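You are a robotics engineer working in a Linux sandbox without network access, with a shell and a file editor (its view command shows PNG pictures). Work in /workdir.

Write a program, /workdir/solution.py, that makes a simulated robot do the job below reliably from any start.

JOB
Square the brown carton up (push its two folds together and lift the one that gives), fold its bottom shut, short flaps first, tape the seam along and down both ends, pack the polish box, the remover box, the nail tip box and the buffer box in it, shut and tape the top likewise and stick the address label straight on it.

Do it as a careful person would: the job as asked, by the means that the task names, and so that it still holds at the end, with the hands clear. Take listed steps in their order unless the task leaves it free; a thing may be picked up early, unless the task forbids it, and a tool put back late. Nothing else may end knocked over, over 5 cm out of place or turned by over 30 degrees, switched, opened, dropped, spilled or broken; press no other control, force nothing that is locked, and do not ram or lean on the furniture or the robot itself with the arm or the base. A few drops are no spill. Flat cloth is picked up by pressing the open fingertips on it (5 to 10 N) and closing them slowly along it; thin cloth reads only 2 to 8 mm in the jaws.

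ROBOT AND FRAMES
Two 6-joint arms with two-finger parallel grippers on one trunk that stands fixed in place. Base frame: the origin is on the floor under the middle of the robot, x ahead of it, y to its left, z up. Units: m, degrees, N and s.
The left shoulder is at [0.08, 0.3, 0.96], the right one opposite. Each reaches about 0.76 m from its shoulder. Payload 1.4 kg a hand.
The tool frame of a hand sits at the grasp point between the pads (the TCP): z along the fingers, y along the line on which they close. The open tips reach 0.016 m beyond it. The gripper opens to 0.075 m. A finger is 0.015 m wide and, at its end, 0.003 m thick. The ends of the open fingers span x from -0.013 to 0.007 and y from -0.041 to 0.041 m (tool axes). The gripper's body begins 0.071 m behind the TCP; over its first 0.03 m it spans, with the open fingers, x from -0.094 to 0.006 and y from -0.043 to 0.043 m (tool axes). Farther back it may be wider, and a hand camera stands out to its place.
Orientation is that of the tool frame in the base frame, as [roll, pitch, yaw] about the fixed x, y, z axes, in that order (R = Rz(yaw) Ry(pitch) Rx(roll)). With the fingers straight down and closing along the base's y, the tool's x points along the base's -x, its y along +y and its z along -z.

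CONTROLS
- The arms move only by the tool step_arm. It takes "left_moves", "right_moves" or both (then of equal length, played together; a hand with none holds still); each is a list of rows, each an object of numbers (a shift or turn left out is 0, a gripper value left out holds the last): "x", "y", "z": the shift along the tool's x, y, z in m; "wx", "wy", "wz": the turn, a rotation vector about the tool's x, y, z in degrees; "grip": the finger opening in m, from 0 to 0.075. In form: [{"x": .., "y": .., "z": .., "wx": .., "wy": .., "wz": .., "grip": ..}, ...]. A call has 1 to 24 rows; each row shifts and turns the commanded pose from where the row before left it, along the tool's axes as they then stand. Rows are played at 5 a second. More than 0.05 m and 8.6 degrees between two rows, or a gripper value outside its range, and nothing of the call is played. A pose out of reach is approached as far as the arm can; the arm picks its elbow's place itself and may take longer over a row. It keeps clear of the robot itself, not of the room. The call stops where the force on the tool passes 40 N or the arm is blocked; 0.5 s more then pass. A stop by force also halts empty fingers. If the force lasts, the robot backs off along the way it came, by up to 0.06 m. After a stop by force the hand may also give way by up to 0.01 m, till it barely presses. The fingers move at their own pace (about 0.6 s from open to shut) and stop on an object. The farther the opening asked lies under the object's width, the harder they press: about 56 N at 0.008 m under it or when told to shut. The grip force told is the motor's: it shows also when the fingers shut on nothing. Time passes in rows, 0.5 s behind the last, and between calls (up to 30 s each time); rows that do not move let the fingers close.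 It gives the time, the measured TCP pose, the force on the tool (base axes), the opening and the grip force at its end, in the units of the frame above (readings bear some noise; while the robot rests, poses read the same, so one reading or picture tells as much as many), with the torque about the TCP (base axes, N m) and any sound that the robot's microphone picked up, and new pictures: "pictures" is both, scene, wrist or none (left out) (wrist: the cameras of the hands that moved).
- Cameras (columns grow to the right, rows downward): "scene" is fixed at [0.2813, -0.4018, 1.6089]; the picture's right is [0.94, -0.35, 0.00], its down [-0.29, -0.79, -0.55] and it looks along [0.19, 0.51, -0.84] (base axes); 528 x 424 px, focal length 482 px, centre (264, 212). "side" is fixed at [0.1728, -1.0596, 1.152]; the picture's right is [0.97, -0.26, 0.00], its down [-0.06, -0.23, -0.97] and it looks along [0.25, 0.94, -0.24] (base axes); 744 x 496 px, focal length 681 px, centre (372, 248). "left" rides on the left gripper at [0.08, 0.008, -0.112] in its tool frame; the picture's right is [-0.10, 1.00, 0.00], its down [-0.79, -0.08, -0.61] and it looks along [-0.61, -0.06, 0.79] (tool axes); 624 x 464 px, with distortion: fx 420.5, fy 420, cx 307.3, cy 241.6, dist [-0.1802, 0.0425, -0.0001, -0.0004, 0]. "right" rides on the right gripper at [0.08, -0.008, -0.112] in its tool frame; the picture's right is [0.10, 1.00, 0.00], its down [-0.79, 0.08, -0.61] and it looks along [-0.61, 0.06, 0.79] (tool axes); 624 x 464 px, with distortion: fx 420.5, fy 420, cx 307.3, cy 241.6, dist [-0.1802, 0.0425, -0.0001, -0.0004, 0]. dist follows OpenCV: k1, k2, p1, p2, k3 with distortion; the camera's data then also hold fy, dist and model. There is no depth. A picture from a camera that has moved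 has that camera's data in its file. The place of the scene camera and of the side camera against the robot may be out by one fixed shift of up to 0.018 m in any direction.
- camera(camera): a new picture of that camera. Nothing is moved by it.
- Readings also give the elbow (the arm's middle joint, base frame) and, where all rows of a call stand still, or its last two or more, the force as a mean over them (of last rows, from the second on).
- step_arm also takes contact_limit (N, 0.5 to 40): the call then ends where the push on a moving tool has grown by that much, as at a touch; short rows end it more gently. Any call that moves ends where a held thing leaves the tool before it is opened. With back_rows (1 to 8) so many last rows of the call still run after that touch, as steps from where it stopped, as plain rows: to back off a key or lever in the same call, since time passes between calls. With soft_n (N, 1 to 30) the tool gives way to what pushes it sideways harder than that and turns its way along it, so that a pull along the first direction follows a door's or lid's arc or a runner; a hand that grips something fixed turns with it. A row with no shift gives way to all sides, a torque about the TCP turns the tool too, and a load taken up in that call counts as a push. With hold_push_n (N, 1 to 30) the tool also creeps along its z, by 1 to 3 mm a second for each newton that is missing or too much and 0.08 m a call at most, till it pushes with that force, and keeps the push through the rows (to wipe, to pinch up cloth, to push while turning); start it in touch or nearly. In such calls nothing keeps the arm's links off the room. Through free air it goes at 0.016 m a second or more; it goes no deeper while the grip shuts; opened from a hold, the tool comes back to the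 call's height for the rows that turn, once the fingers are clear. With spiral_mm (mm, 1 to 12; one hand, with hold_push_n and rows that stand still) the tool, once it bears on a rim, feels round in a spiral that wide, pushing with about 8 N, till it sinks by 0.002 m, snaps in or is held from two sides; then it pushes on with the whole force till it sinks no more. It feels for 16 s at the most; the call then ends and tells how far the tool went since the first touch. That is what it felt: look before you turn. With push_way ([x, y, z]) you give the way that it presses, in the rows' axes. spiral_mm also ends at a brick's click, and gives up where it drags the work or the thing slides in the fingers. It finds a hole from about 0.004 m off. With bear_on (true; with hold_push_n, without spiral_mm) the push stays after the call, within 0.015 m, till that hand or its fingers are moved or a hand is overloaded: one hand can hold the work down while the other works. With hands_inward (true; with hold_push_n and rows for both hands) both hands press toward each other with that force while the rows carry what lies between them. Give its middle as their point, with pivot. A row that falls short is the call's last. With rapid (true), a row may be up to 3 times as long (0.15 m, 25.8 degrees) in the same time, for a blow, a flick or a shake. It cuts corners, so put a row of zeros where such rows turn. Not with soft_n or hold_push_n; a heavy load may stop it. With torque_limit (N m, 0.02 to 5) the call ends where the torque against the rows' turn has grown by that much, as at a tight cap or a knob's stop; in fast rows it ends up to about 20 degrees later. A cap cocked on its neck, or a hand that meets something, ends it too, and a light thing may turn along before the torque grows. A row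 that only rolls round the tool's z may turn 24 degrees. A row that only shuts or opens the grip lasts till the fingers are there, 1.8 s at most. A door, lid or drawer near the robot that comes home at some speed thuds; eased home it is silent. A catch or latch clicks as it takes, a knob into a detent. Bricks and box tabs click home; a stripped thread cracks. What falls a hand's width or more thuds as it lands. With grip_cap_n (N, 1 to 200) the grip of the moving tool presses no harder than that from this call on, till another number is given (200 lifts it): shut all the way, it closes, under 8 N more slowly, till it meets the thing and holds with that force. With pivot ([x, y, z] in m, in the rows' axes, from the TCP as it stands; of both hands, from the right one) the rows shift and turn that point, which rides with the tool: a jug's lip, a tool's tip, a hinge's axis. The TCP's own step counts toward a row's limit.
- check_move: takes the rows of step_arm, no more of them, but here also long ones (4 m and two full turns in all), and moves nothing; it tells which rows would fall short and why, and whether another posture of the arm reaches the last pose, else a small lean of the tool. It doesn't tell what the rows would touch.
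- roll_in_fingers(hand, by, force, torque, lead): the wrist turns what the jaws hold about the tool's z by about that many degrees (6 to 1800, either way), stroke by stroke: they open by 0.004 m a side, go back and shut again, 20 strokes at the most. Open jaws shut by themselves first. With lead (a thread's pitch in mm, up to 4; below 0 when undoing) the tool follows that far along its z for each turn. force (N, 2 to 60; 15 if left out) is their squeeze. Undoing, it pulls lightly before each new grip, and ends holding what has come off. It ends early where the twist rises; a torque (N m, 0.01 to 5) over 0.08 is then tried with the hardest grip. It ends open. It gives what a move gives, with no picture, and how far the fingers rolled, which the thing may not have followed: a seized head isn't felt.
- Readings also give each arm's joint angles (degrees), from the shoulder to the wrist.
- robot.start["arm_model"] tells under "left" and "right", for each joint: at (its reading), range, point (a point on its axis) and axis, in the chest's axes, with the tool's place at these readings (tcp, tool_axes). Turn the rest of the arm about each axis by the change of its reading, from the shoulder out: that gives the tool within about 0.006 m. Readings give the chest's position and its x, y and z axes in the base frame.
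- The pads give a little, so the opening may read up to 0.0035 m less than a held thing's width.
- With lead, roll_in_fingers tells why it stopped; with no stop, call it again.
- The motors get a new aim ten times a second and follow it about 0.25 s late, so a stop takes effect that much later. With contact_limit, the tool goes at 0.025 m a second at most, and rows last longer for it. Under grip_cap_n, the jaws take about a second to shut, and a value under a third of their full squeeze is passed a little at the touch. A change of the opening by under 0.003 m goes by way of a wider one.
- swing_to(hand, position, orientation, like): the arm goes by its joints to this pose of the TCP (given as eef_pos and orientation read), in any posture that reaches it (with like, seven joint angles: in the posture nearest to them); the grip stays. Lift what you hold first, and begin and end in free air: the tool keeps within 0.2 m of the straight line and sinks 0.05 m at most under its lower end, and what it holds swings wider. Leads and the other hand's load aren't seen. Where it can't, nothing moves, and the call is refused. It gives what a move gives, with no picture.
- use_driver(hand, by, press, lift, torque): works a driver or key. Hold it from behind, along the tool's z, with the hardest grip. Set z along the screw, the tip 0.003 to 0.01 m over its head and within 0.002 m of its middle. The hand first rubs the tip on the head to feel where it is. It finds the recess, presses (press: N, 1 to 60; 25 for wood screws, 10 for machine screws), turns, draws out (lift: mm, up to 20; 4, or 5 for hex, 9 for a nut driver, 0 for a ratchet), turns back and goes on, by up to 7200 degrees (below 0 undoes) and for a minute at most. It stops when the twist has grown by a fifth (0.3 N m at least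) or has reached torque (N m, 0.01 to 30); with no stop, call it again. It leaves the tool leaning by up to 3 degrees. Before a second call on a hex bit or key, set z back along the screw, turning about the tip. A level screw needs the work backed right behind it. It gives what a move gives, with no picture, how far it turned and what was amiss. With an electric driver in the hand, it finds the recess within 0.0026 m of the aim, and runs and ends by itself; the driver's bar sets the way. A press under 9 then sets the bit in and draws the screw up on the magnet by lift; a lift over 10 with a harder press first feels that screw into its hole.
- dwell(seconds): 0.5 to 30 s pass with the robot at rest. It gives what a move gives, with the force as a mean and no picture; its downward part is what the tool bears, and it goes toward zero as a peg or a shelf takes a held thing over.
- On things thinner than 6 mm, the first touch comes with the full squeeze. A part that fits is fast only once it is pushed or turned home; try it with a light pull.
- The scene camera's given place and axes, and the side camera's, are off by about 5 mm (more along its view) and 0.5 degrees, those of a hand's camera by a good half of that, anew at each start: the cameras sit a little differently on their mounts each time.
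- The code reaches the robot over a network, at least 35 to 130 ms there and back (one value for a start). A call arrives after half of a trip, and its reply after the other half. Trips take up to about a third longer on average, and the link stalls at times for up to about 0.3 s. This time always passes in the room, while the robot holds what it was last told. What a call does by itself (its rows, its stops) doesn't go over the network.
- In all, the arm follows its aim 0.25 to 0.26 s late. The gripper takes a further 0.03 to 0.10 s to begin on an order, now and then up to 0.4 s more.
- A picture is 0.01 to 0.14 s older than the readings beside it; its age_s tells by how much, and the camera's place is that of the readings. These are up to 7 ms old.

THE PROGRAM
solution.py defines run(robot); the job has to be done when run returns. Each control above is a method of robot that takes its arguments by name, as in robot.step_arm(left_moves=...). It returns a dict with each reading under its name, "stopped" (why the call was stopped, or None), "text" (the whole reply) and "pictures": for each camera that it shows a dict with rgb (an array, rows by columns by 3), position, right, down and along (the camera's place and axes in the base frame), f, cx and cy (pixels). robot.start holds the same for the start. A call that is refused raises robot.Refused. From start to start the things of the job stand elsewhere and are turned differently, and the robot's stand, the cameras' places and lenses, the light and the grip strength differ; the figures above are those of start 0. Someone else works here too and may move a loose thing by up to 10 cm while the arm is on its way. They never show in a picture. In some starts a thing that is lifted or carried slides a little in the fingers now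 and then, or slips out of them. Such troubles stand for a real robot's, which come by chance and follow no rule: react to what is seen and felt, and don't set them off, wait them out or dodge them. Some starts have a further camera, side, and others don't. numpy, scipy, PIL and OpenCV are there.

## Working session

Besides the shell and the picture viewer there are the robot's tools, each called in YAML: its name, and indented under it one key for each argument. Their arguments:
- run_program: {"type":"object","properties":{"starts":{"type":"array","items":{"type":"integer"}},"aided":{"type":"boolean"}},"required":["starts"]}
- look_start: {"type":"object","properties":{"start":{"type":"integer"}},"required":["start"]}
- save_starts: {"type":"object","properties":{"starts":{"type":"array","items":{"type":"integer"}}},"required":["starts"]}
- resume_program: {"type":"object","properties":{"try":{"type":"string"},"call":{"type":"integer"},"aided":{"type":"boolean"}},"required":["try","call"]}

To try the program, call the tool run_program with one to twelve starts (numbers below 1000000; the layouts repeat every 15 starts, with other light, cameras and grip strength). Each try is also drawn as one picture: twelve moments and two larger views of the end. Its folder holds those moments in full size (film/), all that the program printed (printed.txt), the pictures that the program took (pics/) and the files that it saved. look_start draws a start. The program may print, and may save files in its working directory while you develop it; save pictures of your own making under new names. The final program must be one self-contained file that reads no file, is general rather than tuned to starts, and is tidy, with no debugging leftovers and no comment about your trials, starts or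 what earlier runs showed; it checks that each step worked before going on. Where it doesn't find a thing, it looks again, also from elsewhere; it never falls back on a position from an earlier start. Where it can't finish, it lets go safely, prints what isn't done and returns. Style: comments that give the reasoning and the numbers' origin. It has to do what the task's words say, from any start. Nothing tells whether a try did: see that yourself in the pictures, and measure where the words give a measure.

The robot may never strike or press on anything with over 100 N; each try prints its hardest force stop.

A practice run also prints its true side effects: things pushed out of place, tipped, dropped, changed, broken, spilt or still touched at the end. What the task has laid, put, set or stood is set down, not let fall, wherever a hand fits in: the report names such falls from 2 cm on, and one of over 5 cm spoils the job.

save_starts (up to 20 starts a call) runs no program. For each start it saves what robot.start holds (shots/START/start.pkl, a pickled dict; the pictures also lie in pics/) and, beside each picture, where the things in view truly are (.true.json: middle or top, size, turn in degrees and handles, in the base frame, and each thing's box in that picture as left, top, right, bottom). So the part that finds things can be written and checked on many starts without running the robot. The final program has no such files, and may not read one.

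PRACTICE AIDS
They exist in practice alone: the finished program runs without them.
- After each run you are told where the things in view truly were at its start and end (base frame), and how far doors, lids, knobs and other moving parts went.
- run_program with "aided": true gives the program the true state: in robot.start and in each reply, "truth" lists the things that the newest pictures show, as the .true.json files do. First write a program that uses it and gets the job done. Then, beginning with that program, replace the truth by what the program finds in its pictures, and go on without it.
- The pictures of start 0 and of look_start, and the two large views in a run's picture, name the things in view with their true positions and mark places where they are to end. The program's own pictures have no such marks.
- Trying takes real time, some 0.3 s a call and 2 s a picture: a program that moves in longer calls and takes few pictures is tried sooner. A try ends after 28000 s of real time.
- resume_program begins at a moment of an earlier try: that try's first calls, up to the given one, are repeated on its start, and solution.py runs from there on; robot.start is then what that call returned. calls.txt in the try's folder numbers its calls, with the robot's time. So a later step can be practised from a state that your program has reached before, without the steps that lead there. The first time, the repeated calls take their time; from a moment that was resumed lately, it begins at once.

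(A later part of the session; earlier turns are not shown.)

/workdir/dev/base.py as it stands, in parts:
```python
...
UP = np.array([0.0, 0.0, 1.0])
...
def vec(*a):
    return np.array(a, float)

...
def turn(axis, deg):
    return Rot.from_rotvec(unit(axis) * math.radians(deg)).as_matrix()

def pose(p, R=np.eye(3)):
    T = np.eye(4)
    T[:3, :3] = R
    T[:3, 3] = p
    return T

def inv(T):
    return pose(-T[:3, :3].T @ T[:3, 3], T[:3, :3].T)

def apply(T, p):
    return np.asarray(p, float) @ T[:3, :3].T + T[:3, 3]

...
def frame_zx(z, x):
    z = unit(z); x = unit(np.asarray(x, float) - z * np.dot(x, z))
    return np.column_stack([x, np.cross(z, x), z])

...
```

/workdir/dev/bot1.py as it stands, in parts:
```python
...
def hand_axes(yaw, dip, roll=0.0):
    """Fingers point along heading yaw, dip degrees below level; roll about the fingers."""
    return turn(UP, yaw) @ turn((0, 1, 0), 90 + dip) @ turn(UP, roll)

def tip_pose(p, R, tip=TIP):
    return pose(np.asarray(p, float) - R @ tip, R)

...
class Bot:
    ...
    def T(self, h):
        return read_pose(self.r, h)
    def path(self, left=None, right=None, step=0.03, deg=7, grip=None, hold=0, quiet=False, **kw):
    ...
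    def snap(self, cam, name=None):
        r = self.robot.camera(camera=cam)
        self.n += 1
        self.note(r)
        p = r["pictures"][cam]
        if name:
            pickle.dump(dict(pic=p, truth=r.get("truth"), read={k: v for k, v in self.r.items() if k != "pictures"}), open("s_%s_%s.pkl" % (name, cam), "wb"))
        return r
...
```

View /workdir/v/a.png

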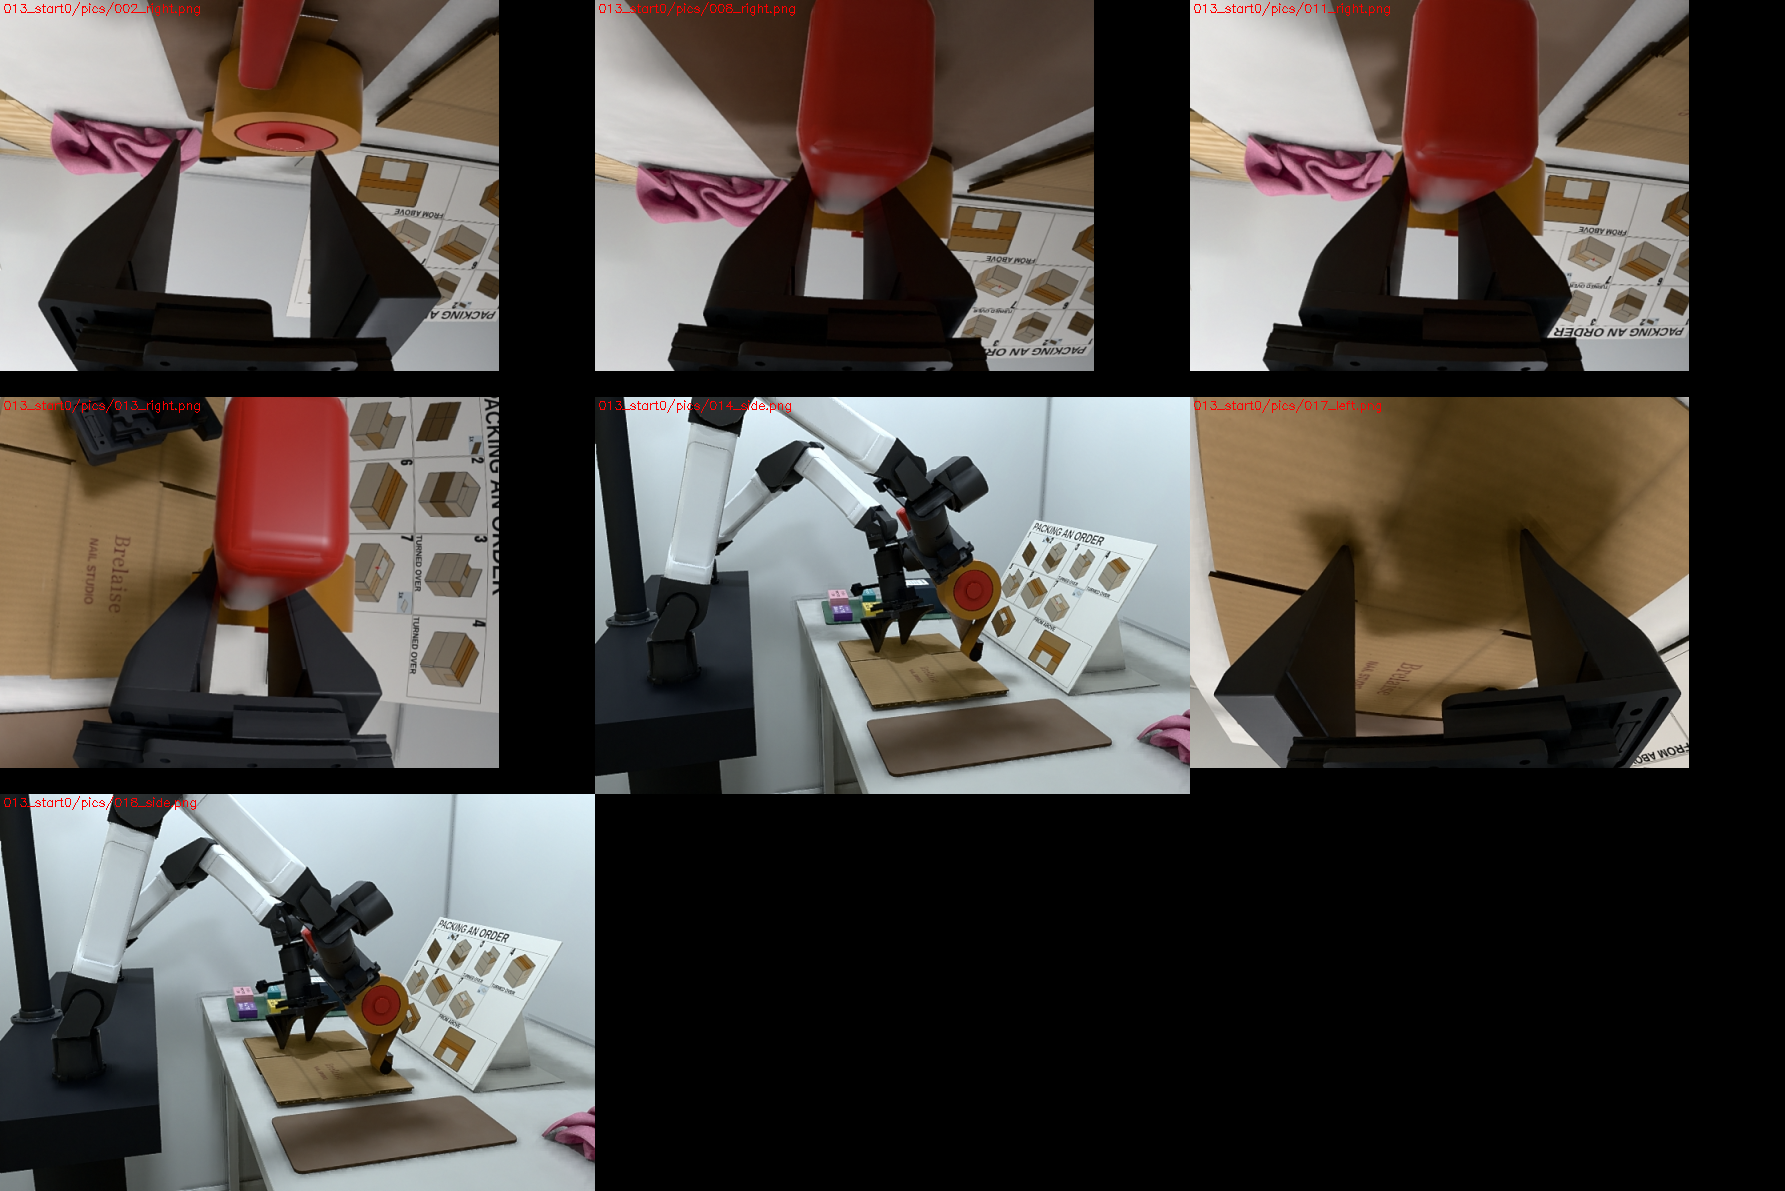

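```bash
cd /workdir; ls; ls runs dev
```

```text
dev
pics
runs
shots
solution.py
start0
v
dev:
base.py
bot0.py
bot1.py
cam.py
crop.py
e1.py
e2.py
e3.py
last.sh
mont.py
off.py

runs:
002_start0
003_start0
004_start0
005_start0
006_start0
007_start0
008_start0
009_start0
010_start0
011_start0
012_start0
013_start0
```

```bash
cd /workdir; cat dev/base.py dev/cam.py dev/bot1.py dev/e2.py dev/e3.py dev/off.py dev/last.sh dev/mont.py
```

```text
import math
import numpy as np
import cv2
from scipy.spatial.transform import Rotation as Rot

TABLE = 0.74
UP = np.array([0.0, 0.0, 1.0])
HANDS = ("left", "right")

def vec(*a):
    return np.array(a, float)

def unit(v):
    v = np.asarray(v, float)
    return v / np.linalg.norm(v)

def turn(axis, deg):
    return Rot.from_rotvec(unit(axis) * math.radians(deg)).as_matrix()

def pose(p, R=np.eye(3)):
    T = np.eye(4)
    T[:3, :3] = R
    T[:3, 3] = p
    return T

def inv(T):
    return pose(-T[:3, :3].T @ T[:3, 3], T[:3, :3].T)

def apply(T, p):
    return np.asarray(p, float) @ T[:3, :3].T + T[:3, 3]

def frame_zy(z, y):
    z = unit(z); y = unit(np.asarray(y, float) - z * np.dot(y, z))
    return np.column_stack([np.cross(y, z), y, z])

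def frame_zx(z, x):
    z = unit(z); x = unit(np.asarray(x, float) - z * np.dot(x, z))
    return np.column_stack([x, np.cross(z, x), z])

def angle_between(A, B):
    return math.degrees(np.linalg.norm(Rot.from_matrix(A[:3, :3].T @ B[:3, :3]).as_rotvec()))

def blend(A, B, s):
    w = Rot.from_matrix(A[:3, :3].T @ B[:3, :3]).as_rotvec()
    return pose(A[:3, 3] + s * (B[:3, 3] - A[:3, 3]), A[:3, :3] @ Rot.from_rotvec(w * s).as_matrix())

def wrap(a):
    return (a + 180.0) % 360.0 - 180.0

UPPER, FORE, FORE_BEND, WRIST_LINK = 0.264, 0.2523, 13.75, 0.074
WRIST_IN_TOOL = vec(-0.044, 0.0, -0.1662)
LIMITS = np.array([[-148, 173], [-88, 118], [2, 175], [-88, 88], [2, 178], [-118, 118]], float)

def joints_for(hand, T):
    """Joint angles (deg) or None where the wrist is out of reach."""
    s = 1.0 if hand == "left" else -1.0
    w = apply(T, WRIST_IN_TOOL) - vec(0.06, 0.3 * s, 0.96)
    a = math.atan2(w[1], w[0])
    e, n = vec(math.cos(a), math.sin(a), 0), vec(-math.sin(a), math.cos(a), 0)
    x, y, z = T[:3, 0], T[:3, 1], T[:3, 2]
    dip = math.atan2(-z[2], z @ e)
    side = math.asin(max(-1, min(1, z @ n)))
    r = w @ e - 0.02 - WRIST_LINK * math.cos(dip)
    h = w[2] + WRIST_LINK * math.sin(dip)
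    d2 = r * r + h * h
    c = (d2 - UPPER ** 2 - FORE ** 2) / (2 * UPPER * FORE)
    if abs(c) > 1:
        return None
    bend = math.acos(c)
    q2 = math.atan2(r, h) - math.atan2(FORE * math.sin(bend), UPPER + FORE * c)
    q2, q3 = math.degrees(q2), math.degrees(bend) + FORE_BEND
    q4 = wrap(math.degrees(dip) + 90 - q2 - q3)
    x0 = -math.sin(dip) * e - math.cos(dip) * UP
    roll = math.degrees(math.atan2(np.cross(x0, x) @ z, x0 @ x))
    return vec(-s * math.degrees(a), q2, q3, q4, 90 + s * math.degrees(side), -s * roll)

def read_pose(r, hand):
    return pose(r[hand + "_eef_pos"], Rot.from_euler("xyz", r[hand + "_orientation"], degrees=True).as_matrix())

class Shot:
    def __init__(self, pic):
        self.rgb = np.asarray(pic["rgb"]) if "rgb" in pic else None
        R = np.column_stack([pic["right"], pic["down"], pic["along"]]).astype(float)
        self.T = pose(pic["position"], Rot.from_matrix(R).as_matrix())
        self.f = vec(pic["f"], pic.get("fy", pic["f"]))
        self.c = vec(pic["cx"], pic["cy"])
        d = pic.get("dist")
        self.dist = np.zeros(5) if d is None else np.asarray(d, float)

    def project(self, P):
        q = apply(inv(self.T), P)
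        x, y = q[..., 0] / q[..., 2], q[..., 1] / q[..., 2]
        k1, k2, p1, p2, k3 = self.dist
        r2 = x * x + y * y
        g = 1 + r2 * (k1 + r2 * (k2 + r2 * k3))
        u = x * g + 2 * p1 * x * y + p2 * (r2 + 2 * x * x)
        v = y * g + p1 * (r2 + 2 * y * y) + 2 * p2 * x * y
        return np.stack([u, v], -1) * self.f + self.c

    def rays(self, px):
        px = np.asarray(px, float)
        K = np.array([[self.f[0], 0, self.c[0]], [0, self.f[1], self.c[1]], [0, 0, 1]])
        n = cv2.undistortPointsIter(px.reshape(-1, 1, 2), K, self.dist, None, None, (3, 20, 1e-6)).reshape(-1, 2)
        d = np.column_stack([n, np.ones(len(n))]) @ self.T[:3, :3].T
        return (d / np.linalg.norm(d, axis=1, keepdims=True)).reshape(px.shape[:-1] + (3,))

    def on_level(self, px, z):
        d, o = self.rays(px), self.T[:3, 3]
        return o + d * ((z - o[2]) / d[..., 2:3])

import pickle, json
np.set_printoptions(precision=4, suppress=True, linewidth=200)
TIP = vec(0, 0, 0.016)
def hand_axes(yaw, dip, roll=0.0):
    """Fingers point along heading yaw, dip degrees below level; roll about the fingers."""
    return turn(UP, yaw) @ turn((0, 1, 0), 90 + dip) @ turn(UP, roll)

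def tip_pose(p, R, tip=TIP):
    return pose(np.asarray(p, float) - R @ tip, R)

def margin(h, T):
    q = joints_for(h, T)
    if q is None: return -99
    lo = LIMITS[:, 0].copy(); lo[2] = 20
    return float(min((q - lo).min(), (LIMITS[:, 1] - q).min()))

class Bot:
    def __init__(self, robot):
        self.robot = robot
        self.r = robot.start
        self.cmd = {h: self.T(h) for h in HANDS}
        self.truth = {}
        self.note(self.r)
        self.n = 0
    def note(self, r):
        for t in r.get("truth") or []:
            self.truth[t["name"]] = dict(t, t=self.r["time"])
    def T(self, h):
        return read_pose(self.r, h)
    def path(self, left=None, right=None, step=0.03, deg=7, grip=None, hold=0, quiet=False, **kw):
        ways = {h: ([W] if isinstance(W, np.ndarray) and W.ndim == 2 else list(W)) for h, W in (("left", left), ("right", right)) if W is not None}
        m = max(len(W) for W in ways.values())
        seq = {h: [self.cmd[h]] for h in ways}
        for k in range(m):
            ends = {h: (seq[h][-1], W[min(k, len(W) - 1)]) for h, W in ways.items()}
            n = max(max(1, math.ceil(np.linalg.norm(B[:3, 3] - A[:3, 3]) / step), math.ceil(angle_between(A, B) / deg)) for A, B in ends.values())
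            for h, (A, B) in ends.items():
                seq[h] += [blend(A, B, i / n) for i in range(1, n + 1)]
        for h in seq:
            seq[h] += [seq[h][-1]] * hold
            mm = [margin(h, T) for T in seq[h][1:]]
            if min(mm) < 0: print("  !! reach", h, np.round(mm), joints_for(h, seq[h][1 + int(np.argmin(mm))]))
        total = len(seq[h]) - 1
        for a in range(0, total, 24):
            args = {}
            for h, S in seq.items():
                rows = []
                for i in range(a, min(a + 24, total)):
                    d = inv(S[i]) @ S[i + 1]
                    w = Rot.from_matrix(d[:3, :3]).as_rotvec(degrees=True)
                    rows.append(dict(x=d[0, 3], y=d[1, 3], z=d[2, 3], wx=w[0], wy=w[1], wz=w[2]))
                    self.cmd[h] = S[i + 1]
                g = grip.get(h) if isinstance(grip, dict) else grip
                if g is not None and a == 0:
                    rows[0]["grip"] = g
                args[h + "_moves"] = [{k: round(float(v), 6) for k, v in r.items()} for r in rows]
            self.r = self.robot.step_arm(**args, **kw)
            self.n += 1
            self.note(self.r)
            if self.r["stopped"] or "hold_push_n" in kw or "soft_n" in kw:
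                for h in seq: self.cmd[h] = self.T(h)
            if self.r["stopped"]:
                break
        if not quiet or self.r["stopped"]:
            for h, S in seq.items():
                M, T = self.T(h), S[-1]
                print("#%d" % self.n, h[0].upper(), "t=%.0f" % self.r["time"], "tip", np.round(apply(M, TIP), 3), "err", np.round((M[:3, 3] - T[:3, 3]) * 1000, 0), "%.1fd" % angle_between(M, T), "F", self.r[h + "_ft_force"], "w %.4f" % self.r[h + "_gripper_width"], (self.r["stopped"] or "")[:70], self.r.get("sound") or "")
        return self.r
    def grip(self, h, w, **kw):
        return self.path(**{h: self.cmd[h]}, grip=w, **kw)
    def snap(self, cam, name=None):
        r = self.robot.camera(camera=cam)
        self.n += 1
        self.note(r)
        p = r["pictures"][cam]
        if name:
            pickle.dump(dict(pic=p, truth=r.get("truth"), read={k: v for k, v in self.r.items() if k != "pictures"}), open("s_%s_%s.pkl" % (name, cam), "wb"))
        return r
    def state(self, tag=""):
        now = [t for t in self.truth.values() if t["t"] == self.r["time"]]
        s = " ".join("%s=%.0f" % ("".join(w[0] for w in t["name"].split()[2:]), t["now"]) for t in sorted(now, key=lambda t: t["name"].split()[::-1]) if "now" in t)
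        c = self.truth.get("brown carton", {})
        print("   ", tag, s, "| carton", c.get("centre"), c.get("yaw"), c.get("tilt"), "" if c.get("t") == self.r["time"] else "(old)")

def chain(hand, q):
    """TCP pose, and a point and the axis of each joint."""
    s = 1.0 if hand == "left" else -1.0
    Y = vec(0, 1, 0)
    T = pose((0.06, 0.3 * s, 0.96)); pts = []; axes = []
    for shift, axis, a in (((0, 0, 0), -s * UP, q[0]), ((0.02, 0, 0), Y, q[1]), ((0, 0, UPPER), Y, q[2] - FORE_BEND), ((0, 0, FORE), Y, q[3] + FORE_BEND),
                           ((0, 0, WRIST_LINK), vec(-s, 0, 0), q[4] - 90), ((0, 0, 0), -s * UP, q[5])):
        T = T @ pose(shift, turn(axis, a))
        pts.append(T[:3, 3]); axes.append(T[:3, :3] @ axis)
    return T @ pose(-WRIST_IN_TOOL), np.array(pts), np.array(axes)

STIFF = vec(330, 330, 330, 14.3, 14.3, 11.5)
def pushing(hand, T, force, at=TIP):
    q = joints_for(hand, T)
    _, pts, axes = chain(hand, q)
    tau = np.einsum("ij,ij->i", axes, np.cross(apply(T, at) - pts, force))
    return chain(hand, q + np.degrees(tau / STIFF))[0]

def loads(b, h):
    q = np.delete(b.r[h + "_joint angles"], 2)
    T, pts, axes = chain(h, q)
    F = np.array(b.r.get(h + "_mean force", b.r[h + "_ft_force"]))
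    tau = np.einsum("ij,ij->i", axes, np.cross(T[:3, 3] - pts, F) + b.r[h + "_wrist_torque"])
    print("      ", h, "F", F, "dq", np.round(joints_for(h, b.T(h)) - joints_for(h, b.cmd[h]), 1), "tau", np.round(tau, 2))

def run(robot):
    b = Bot(robot)
    C = pose((0.474, 0.010, TABLE), turn(UP, 0))   # x: tube axis, y: length
    X = vec(1, 0, 0)
    def L(y, z, lean, f=0, d=0): return pushing("left", C @ tip_pose((0, y, z), turn(X, -lean) @ hand_axes(0, 84)), C[:3, :3] @ vec(0, -f, -d))
    def R(y, z, lean, f=0): return pushing("right", C @ tip_pose((0, y, z), turn(X, lean) @ hand_axes(0, 84 - 100 * max(0, z - 0.02))), C[:3, :3] @ vec(0, f, 0))
    def at(h): return apply(inv(C), apply(b.T(h), TIP))
    def arc(a, s, f, r=0.15): return R(s - 0.108 - r * math.cos(math.radians(a)), r * math.sin(math.radians(a)) - 0.003, -3 - a * 0.1, f)
    b.cmd = dict(left=L(0.106, 0, 28, 3, 2), right=arc(90, 0, 3))
    def show(t): print(t, b.r.get("left_mean force"), b.r.get("right_mean force"), b.truth["brown carton left wall"]["now"], b.truth["brown carton"]["tilt"])
    s = -0.1
    b.path(right=arc(90, s, 3), left=L(0.106 + s, 0.002, 35, 3), step=0.012, hold=2, quiet=True); show("shift")
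    prev = 90
    for top in (90, 102, 114, 124):
        b.path(right=[arc(a, s, 3) for a in np.linspace(prev, top, 4)], left=L(0.106 + s, 0.0, min(62, top - 55), 3, 1), step=0.012, hold=3, quiet=True); show("at %d" % top)
        if top == 124: b.snap("side")
        prev = top - 42
        b.path(right=[arc(a, s, 2) for a in np.linspace(top, prev, 5)], step=0.012, hold=2, quiet=True); show("released")
    b.snap("side")
    for i in range(2):
        b.r = robot.dwell(seconds=10); b.note(b.r); show("dwell")

ROLLER = vec(0.235, -0.032, 0)
def gun_pose(p, heading, phi):
    """roller centre at p, travelling along heading, handle leaning phi from upright toward travel"""
    d = turn(UP, heading)[:, 0]
    g = -(math.cos(math.radians(phi)) * UP + math.sin(math.radians(phi)) * d)
    R = frame_zx(np.cross(UP, d), g)
    return tip_pose(p, R, ROLLER)

def run(robot):
    b = Bot(robot)
    G0 = pose((0.39, -0.372, 0.775))
    T0 = pose((0.425, -0.372, 0.772), hand_axes(0, 45))
    def up(T, z): return pose(T[:3, 3] + UP * z, T[:3, :3])
    b.path(right=up(T0, 0.07), left=tip_pose((0.45, 0.02, 0.77), hand_axes(-60, 75)), grip=dict(right=0.06))
    b.snap("right")
    b.path(left=tip_pose((0.45, 0.02, 0.73), hand_axes(-60, 75)), contact_limit=5, step=0.004)
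    b.path(left=pushing("left", b.T("left"), vec(0, 0, -14)))
    b.path(right=T0, step=0.01)
    b.grip("right", 0.0)
    b.snap("right", "grip")
    b.path(right=up(T0, 0.08), step=0.01, hold=3); print(b.r["right_mean force"], b.r["right_wrist_torque"], b.r["right_grasp_force"])
    b.snap("right", "lift"); print(b.truth["red tape gun"])
    H = inv(G0) @ T0
    def G(x, z, phi): return gun_pose((x, -0.15, z), 180, phi) @ H
    b.path(right=[up(T0, 0.15), G(0.57, 0.82, 35)]); 
    b.snap("right", "up"); b.snap("side"); print(b.truth["red tape gun"])
    b.path(right=G(0.57, 0.73, 35), contact_limit=4, step=0.004); print(b.truth["red tape gun"])
    b.snap("left"); b.snap("side")
import pickle,sys,json,glob
exec(open('/workdir/dev/base.py').read()+open('/workdir/dev/cam.py').read())
np.set_printoptions(precision=4,suppress=True,linewidth=200)
def rect(S,o,u,v,ur,vr,res=0.0004,grid=0.02):
    us=np.arange(ur[0],ur[1],res); vs=np.arange(vr[0],vr[1],res)
    U,V=np.meshgrid(us,vs)
    P=np.asarray(o)+U[...,None]*np.asarray(u,float)+V[...,None]*np.asarray(v,float)
    px=S.project(P).astype(np.float32)
    im=cv2.remap(np.ascontiguousarray(S.rgb[...,::-1]),px[...,0],px[...,1],cv2.INTER_CUBIC)
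    im=(255*(im/255.)**0.6).astype(np.uint8)
    ov=im.copy()
    for g in np.arange(math.ceil(ur[0]/grid)*grid,ur[1],grid):
        x=int((g-ur[0])/res); cv2.line(ov,(x,0),(x,im.shape[0]),(255,255,0),1); cv2.putText(im,'%d'%round(g*1000),(x+2,12),0,0.4,(0,0,255),1); cv2.putText(ov,'%d'%round(g*1000),(x+2,12),0,0.4,(0,0,255),1)
    for g in np.arange(math.ceil(vr[0]/grid)*grid,vr[1],grid):
        y=int((g-vr[0])/res); cv2.line(ov,(0,y),(im.shape[1],y),(255,255,0),1); cv2.putText(im,'%d'%round(g*1000),(2,y-2),0,0.4,(0,0,255),1);cv2.putText(ov,'%d'%round(g*1000),(2,y-2),0,0.4,(0,0,255),1)
    return cv2.addWeighted(im,0.65,ov,0.35,0)
#!/bin/bash
# montage of the pictures of the newest try: last.sh [pattern] [cols] [scale]
d=$(ls -d /workdir/runs/* | tail -1)
python3 /workdir/dev/mont.py /workdir/v/a.png ${2:-2} ${3:-0.9} $(ls $d/pics/*${1:-}.png | grep -v '/000_')
import sys,cv2,numpy as np
def mont(files,out,cols=3,scale=1.0,labels=None):
    ims=[cv2.imread(f) if isinstance(f,str) else f for f in files]
    ims=[cv2.resize(i,None,fx=scale,fy=scale,interpolation=cv2.INTER_AREA if scale<1 else cv2.INTER_CUBIC) for i in ims]
    h=max(i.shape[0] for i in ims);w=max(i.shape[1] for i in ims)
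    rows=(len(ims)+cols-1)//cols
    M=np.zeros((rows*h,cols*w,3),np.uint8)
    for k,i in enumerate(ims):
        i=i.copy()
        l=labels[k] if labels else ('/'.join(files[k].split('/')[-3:]) if isinstance(files[k],str) else str(k))
        cv2.putText(i,l,(3,12),0,0.4,(0,0,255),1)
        M[k//cols*h:k//cols*h+i.shape[0],k%cols*w:k%cols*w+i.shape[1]]=i
    cv2.imwrite(out,M)
if __name__=='__main__':
    mont(sys.argv[4:],sys.argv[1],int(sys.argv[2]),float(sys.argv[3]))
```

View /workdir/start0/pics/000_side.png

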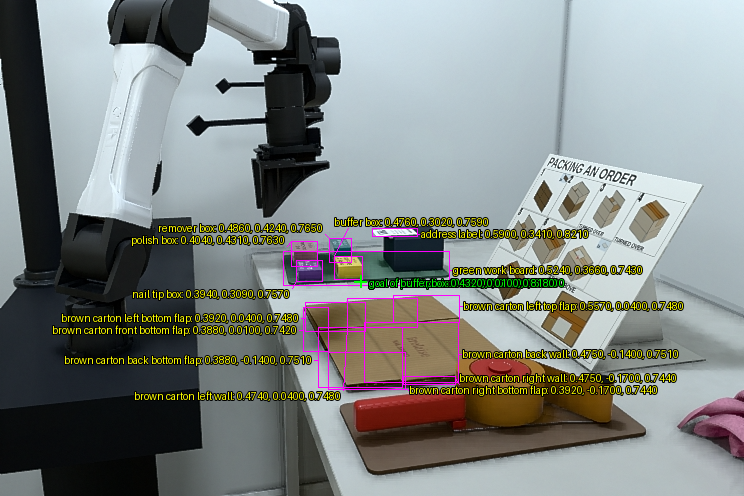

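View /workdir/start0/pics/000_scene.png

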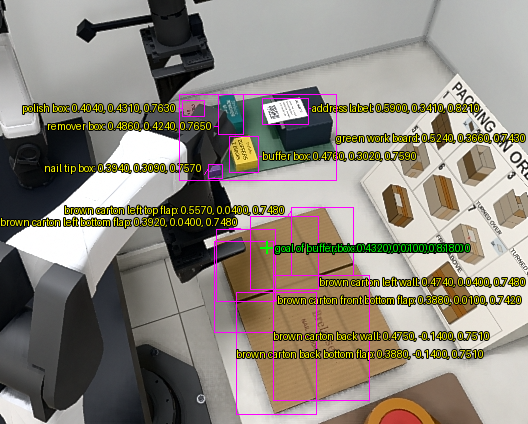

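```bash
cd /workdir; ls runs/013_start0 runs/013_start0/pics runs/013_start0/film; cat runs/013_start0/calls.txt; cat runs/013_start0/printed.txt; bash dev/last.sh "" 3 0.7
```

```text
runs/013_start0:
calls.txt
film
film.png
pics
printed.txt
s_grip_right.pkl
s_lift_right.pkl
s_up_right.pkl
solution.py

runs/013_start0/film:
00_0s.png
01_0s.png
02_5s.png
03_5s.png
04_5s.png
05_12s.png
06_12s.png
07_20s.png
08_20s.png
09_20s.png
10_20s.png
11_20s.png

runs/013_start0/pics:
000_left.json
000_left.png
000_right.json
000_right.png
000_scene.json
000_scene.png
000_side.json
000_side.png
002_right.json
002_right.png
008_right.json
008_right.png
011_right.json
011_right.png
013_right.json
013_right.png
014_side.json
014_side.png
017_left.json
017_left.png
018_side.json
018_side.png
1 3.4 s step_arm
2 3.4 s camera
3 5.4 s step_arm
4 6.2 s step_arm
5 8.3 s step_arm
6 9.4 s step_arm
7 9.5 s camera
8 12.3 s step_arm
9 12.3 s camera
10 16.6 s step_arm
11 16.6 s camera
12 16.7 s camera
13 20.0 s step_arm
14 20.1 s camera
15 20.1 s camera
#1 L t=3 tip [0.45  0.023 0.772] err [0. 3. 2.] 0.4d F [-1.8, 0.6, 0.1] w 0.0750  
#1 R t=3 tip [ 0.435 -0.373  0.832] err [-2. -1.  2.] 0.4d F [-0.5, -0.1, 1.0] w 0.0599  
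#3 L t=5 tip [0.45  0.021 0.753] err [ 0.  1. 23.] 0.2d F [-1.4, 0.9, 1.7] w 0.0750 stopped in row 7 (left hand): the force on the tool changed by as much 
#4 L t=6 tip [0.448 0.021 0.751] err [ 9. -7.  9.] 2.7d F [2.3, -0.5, 10.5] w 0.0747  
#5 R t=8 tip [ 0.435 -0.373  0.763] err [-2. -1.  2.] 0.4d F [0.4, -0.3, 0.9] w 0.0599  
#6 R t=9 tip [ 0.435 -0.373  0.763] err [-2. -1.  3.] 0.4d F [-2.4, -0.6, 4.2] w 0.0223  
#8 R t=12 tip [ 0.419 -0.371  0.831] err [-16.   1.  -9.] 4.1d F [0.2, -0.5, -4.7] w 0.0216  
[0.05, -0.32, -5.39] [-0.08, 0.36, -0.01] 56.2
{'name': 'red tape gun', 'centre': [0.468, -0.356, 0.837], 'size': [0.307, 0.125, 0.058], 'yaw': -1.0, 'tilt': 5, 'foot_top_z': [0.794, 0.879], 'handles': [[0.374, -0.372, 0.845]], 't': 12.3}
#10 R t=17 tip [ 0.483 -0.14   0.981] err [ -4.  -4. -11.] 4.4d F [1.6, -0.8, -4.3] w 0.0216  
{'name': 'red tape gun', 'centre': [0.524, -0.15, 0.944], 'size': [0.307, 0.125, 0.058], 'yaw': -6.0, 'tilt': 87, 'foot_top_z': [0.78, 1.108], 'handles': [[0.459, -0.145, 1.013]], 't': 16.6}
#13 R t=20 tip [ 0.488 -0.141  0.942] err [ 0. -5. 39.] 2.1d F [-1.7, 0.8, -0.6] w 0.0216 stopped in row 14 (right hand): the force on the tool changed by as mu 
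{'name': 'red tape gun', 'centre': [0.53, -0.148, 0.909], 'size': [0.307, 0.125, 0.058], 'yaw': -4.0, 'tilt': 88, 'foot_top_z': [0.747, 1.071], 'handles': [[0.462, -0.144, 0.974]], 't': 20.0}
```

View /workdir/v/a.png

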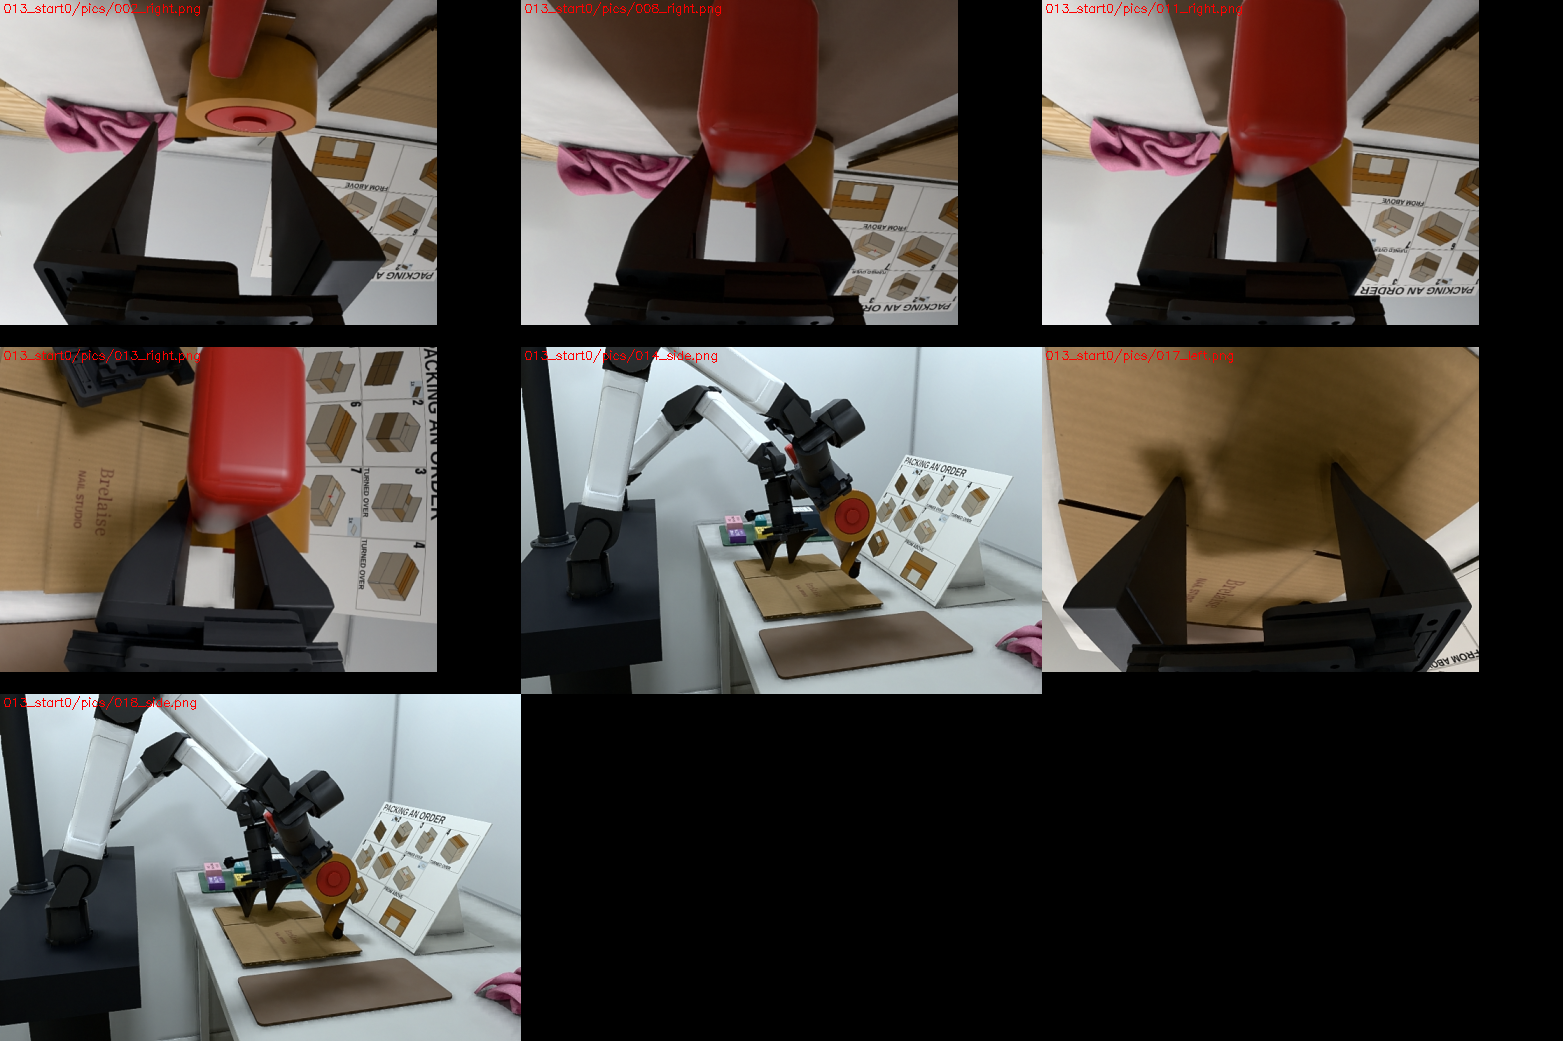

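```bash
cd /workdir; cat > dev/e4.py <<'EOF'

ROLLER = vec(0.235, -0.032, 0)
def gun_pose(p, heading, phi):
    d = turn(UP, heading)[:, 0]
    g = -(math.cos(math.radians(phi)) * UP + math.sin(math.radians(phi)) * d)
    R = frame_zx(np.cross(UP, d), g)
    return tip_pose(p, R, ROLLER)

def run(robot):
    b = Bot(robot)
    G0 = pose((0.39, -0.372, 0.775))
    T0 = pose((0.425, -0.372, 0.772), hand_axes(0, 45))
    H = inv(G0) @ T0
    def G(x, z, phi): return gun_pose((x, -0.15, z), 180, phi) @ H
    def sh(x, z): T = b.cmd["right"]; return pose(T[:3, 3] + vec(x, 0, z), T[:3, :3])
    def show(t):
        print(t, "roller", apply(b.T("right") @ inv(H), ROLLER), b.r.get("right_mean force"), b.r["right_wrist_torque"], b.truth["red tape gun"]["foot_top_z"], b.truth["red tape gun"]["centre"], b.truth["red tape gun"]["handles"], [k for k in b.truth if "tape" in k])
    b.path(right=sh(0, -0.008), hold=3); show("press")
    for i in range(4):
        b.path(right=sh(-0.025, 0), step=0.005, hold=3); show("pull")
    b.snap("side"); b.snap("scene")
    for i in range(3):
        b.path(right=sh(-0.015, 0.02), step=0.005, hold=3); show("lift")
    b.snap("side"); b.snap("scene")
    print(b.r["text"])
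    for k, t in b.truth.items():
        if "tape" in k: print(t)
EOF
cat dev/base.py dev/cam.py dev/bot1.py dev/e4.py > solution.py
```

```text
(no output)
```

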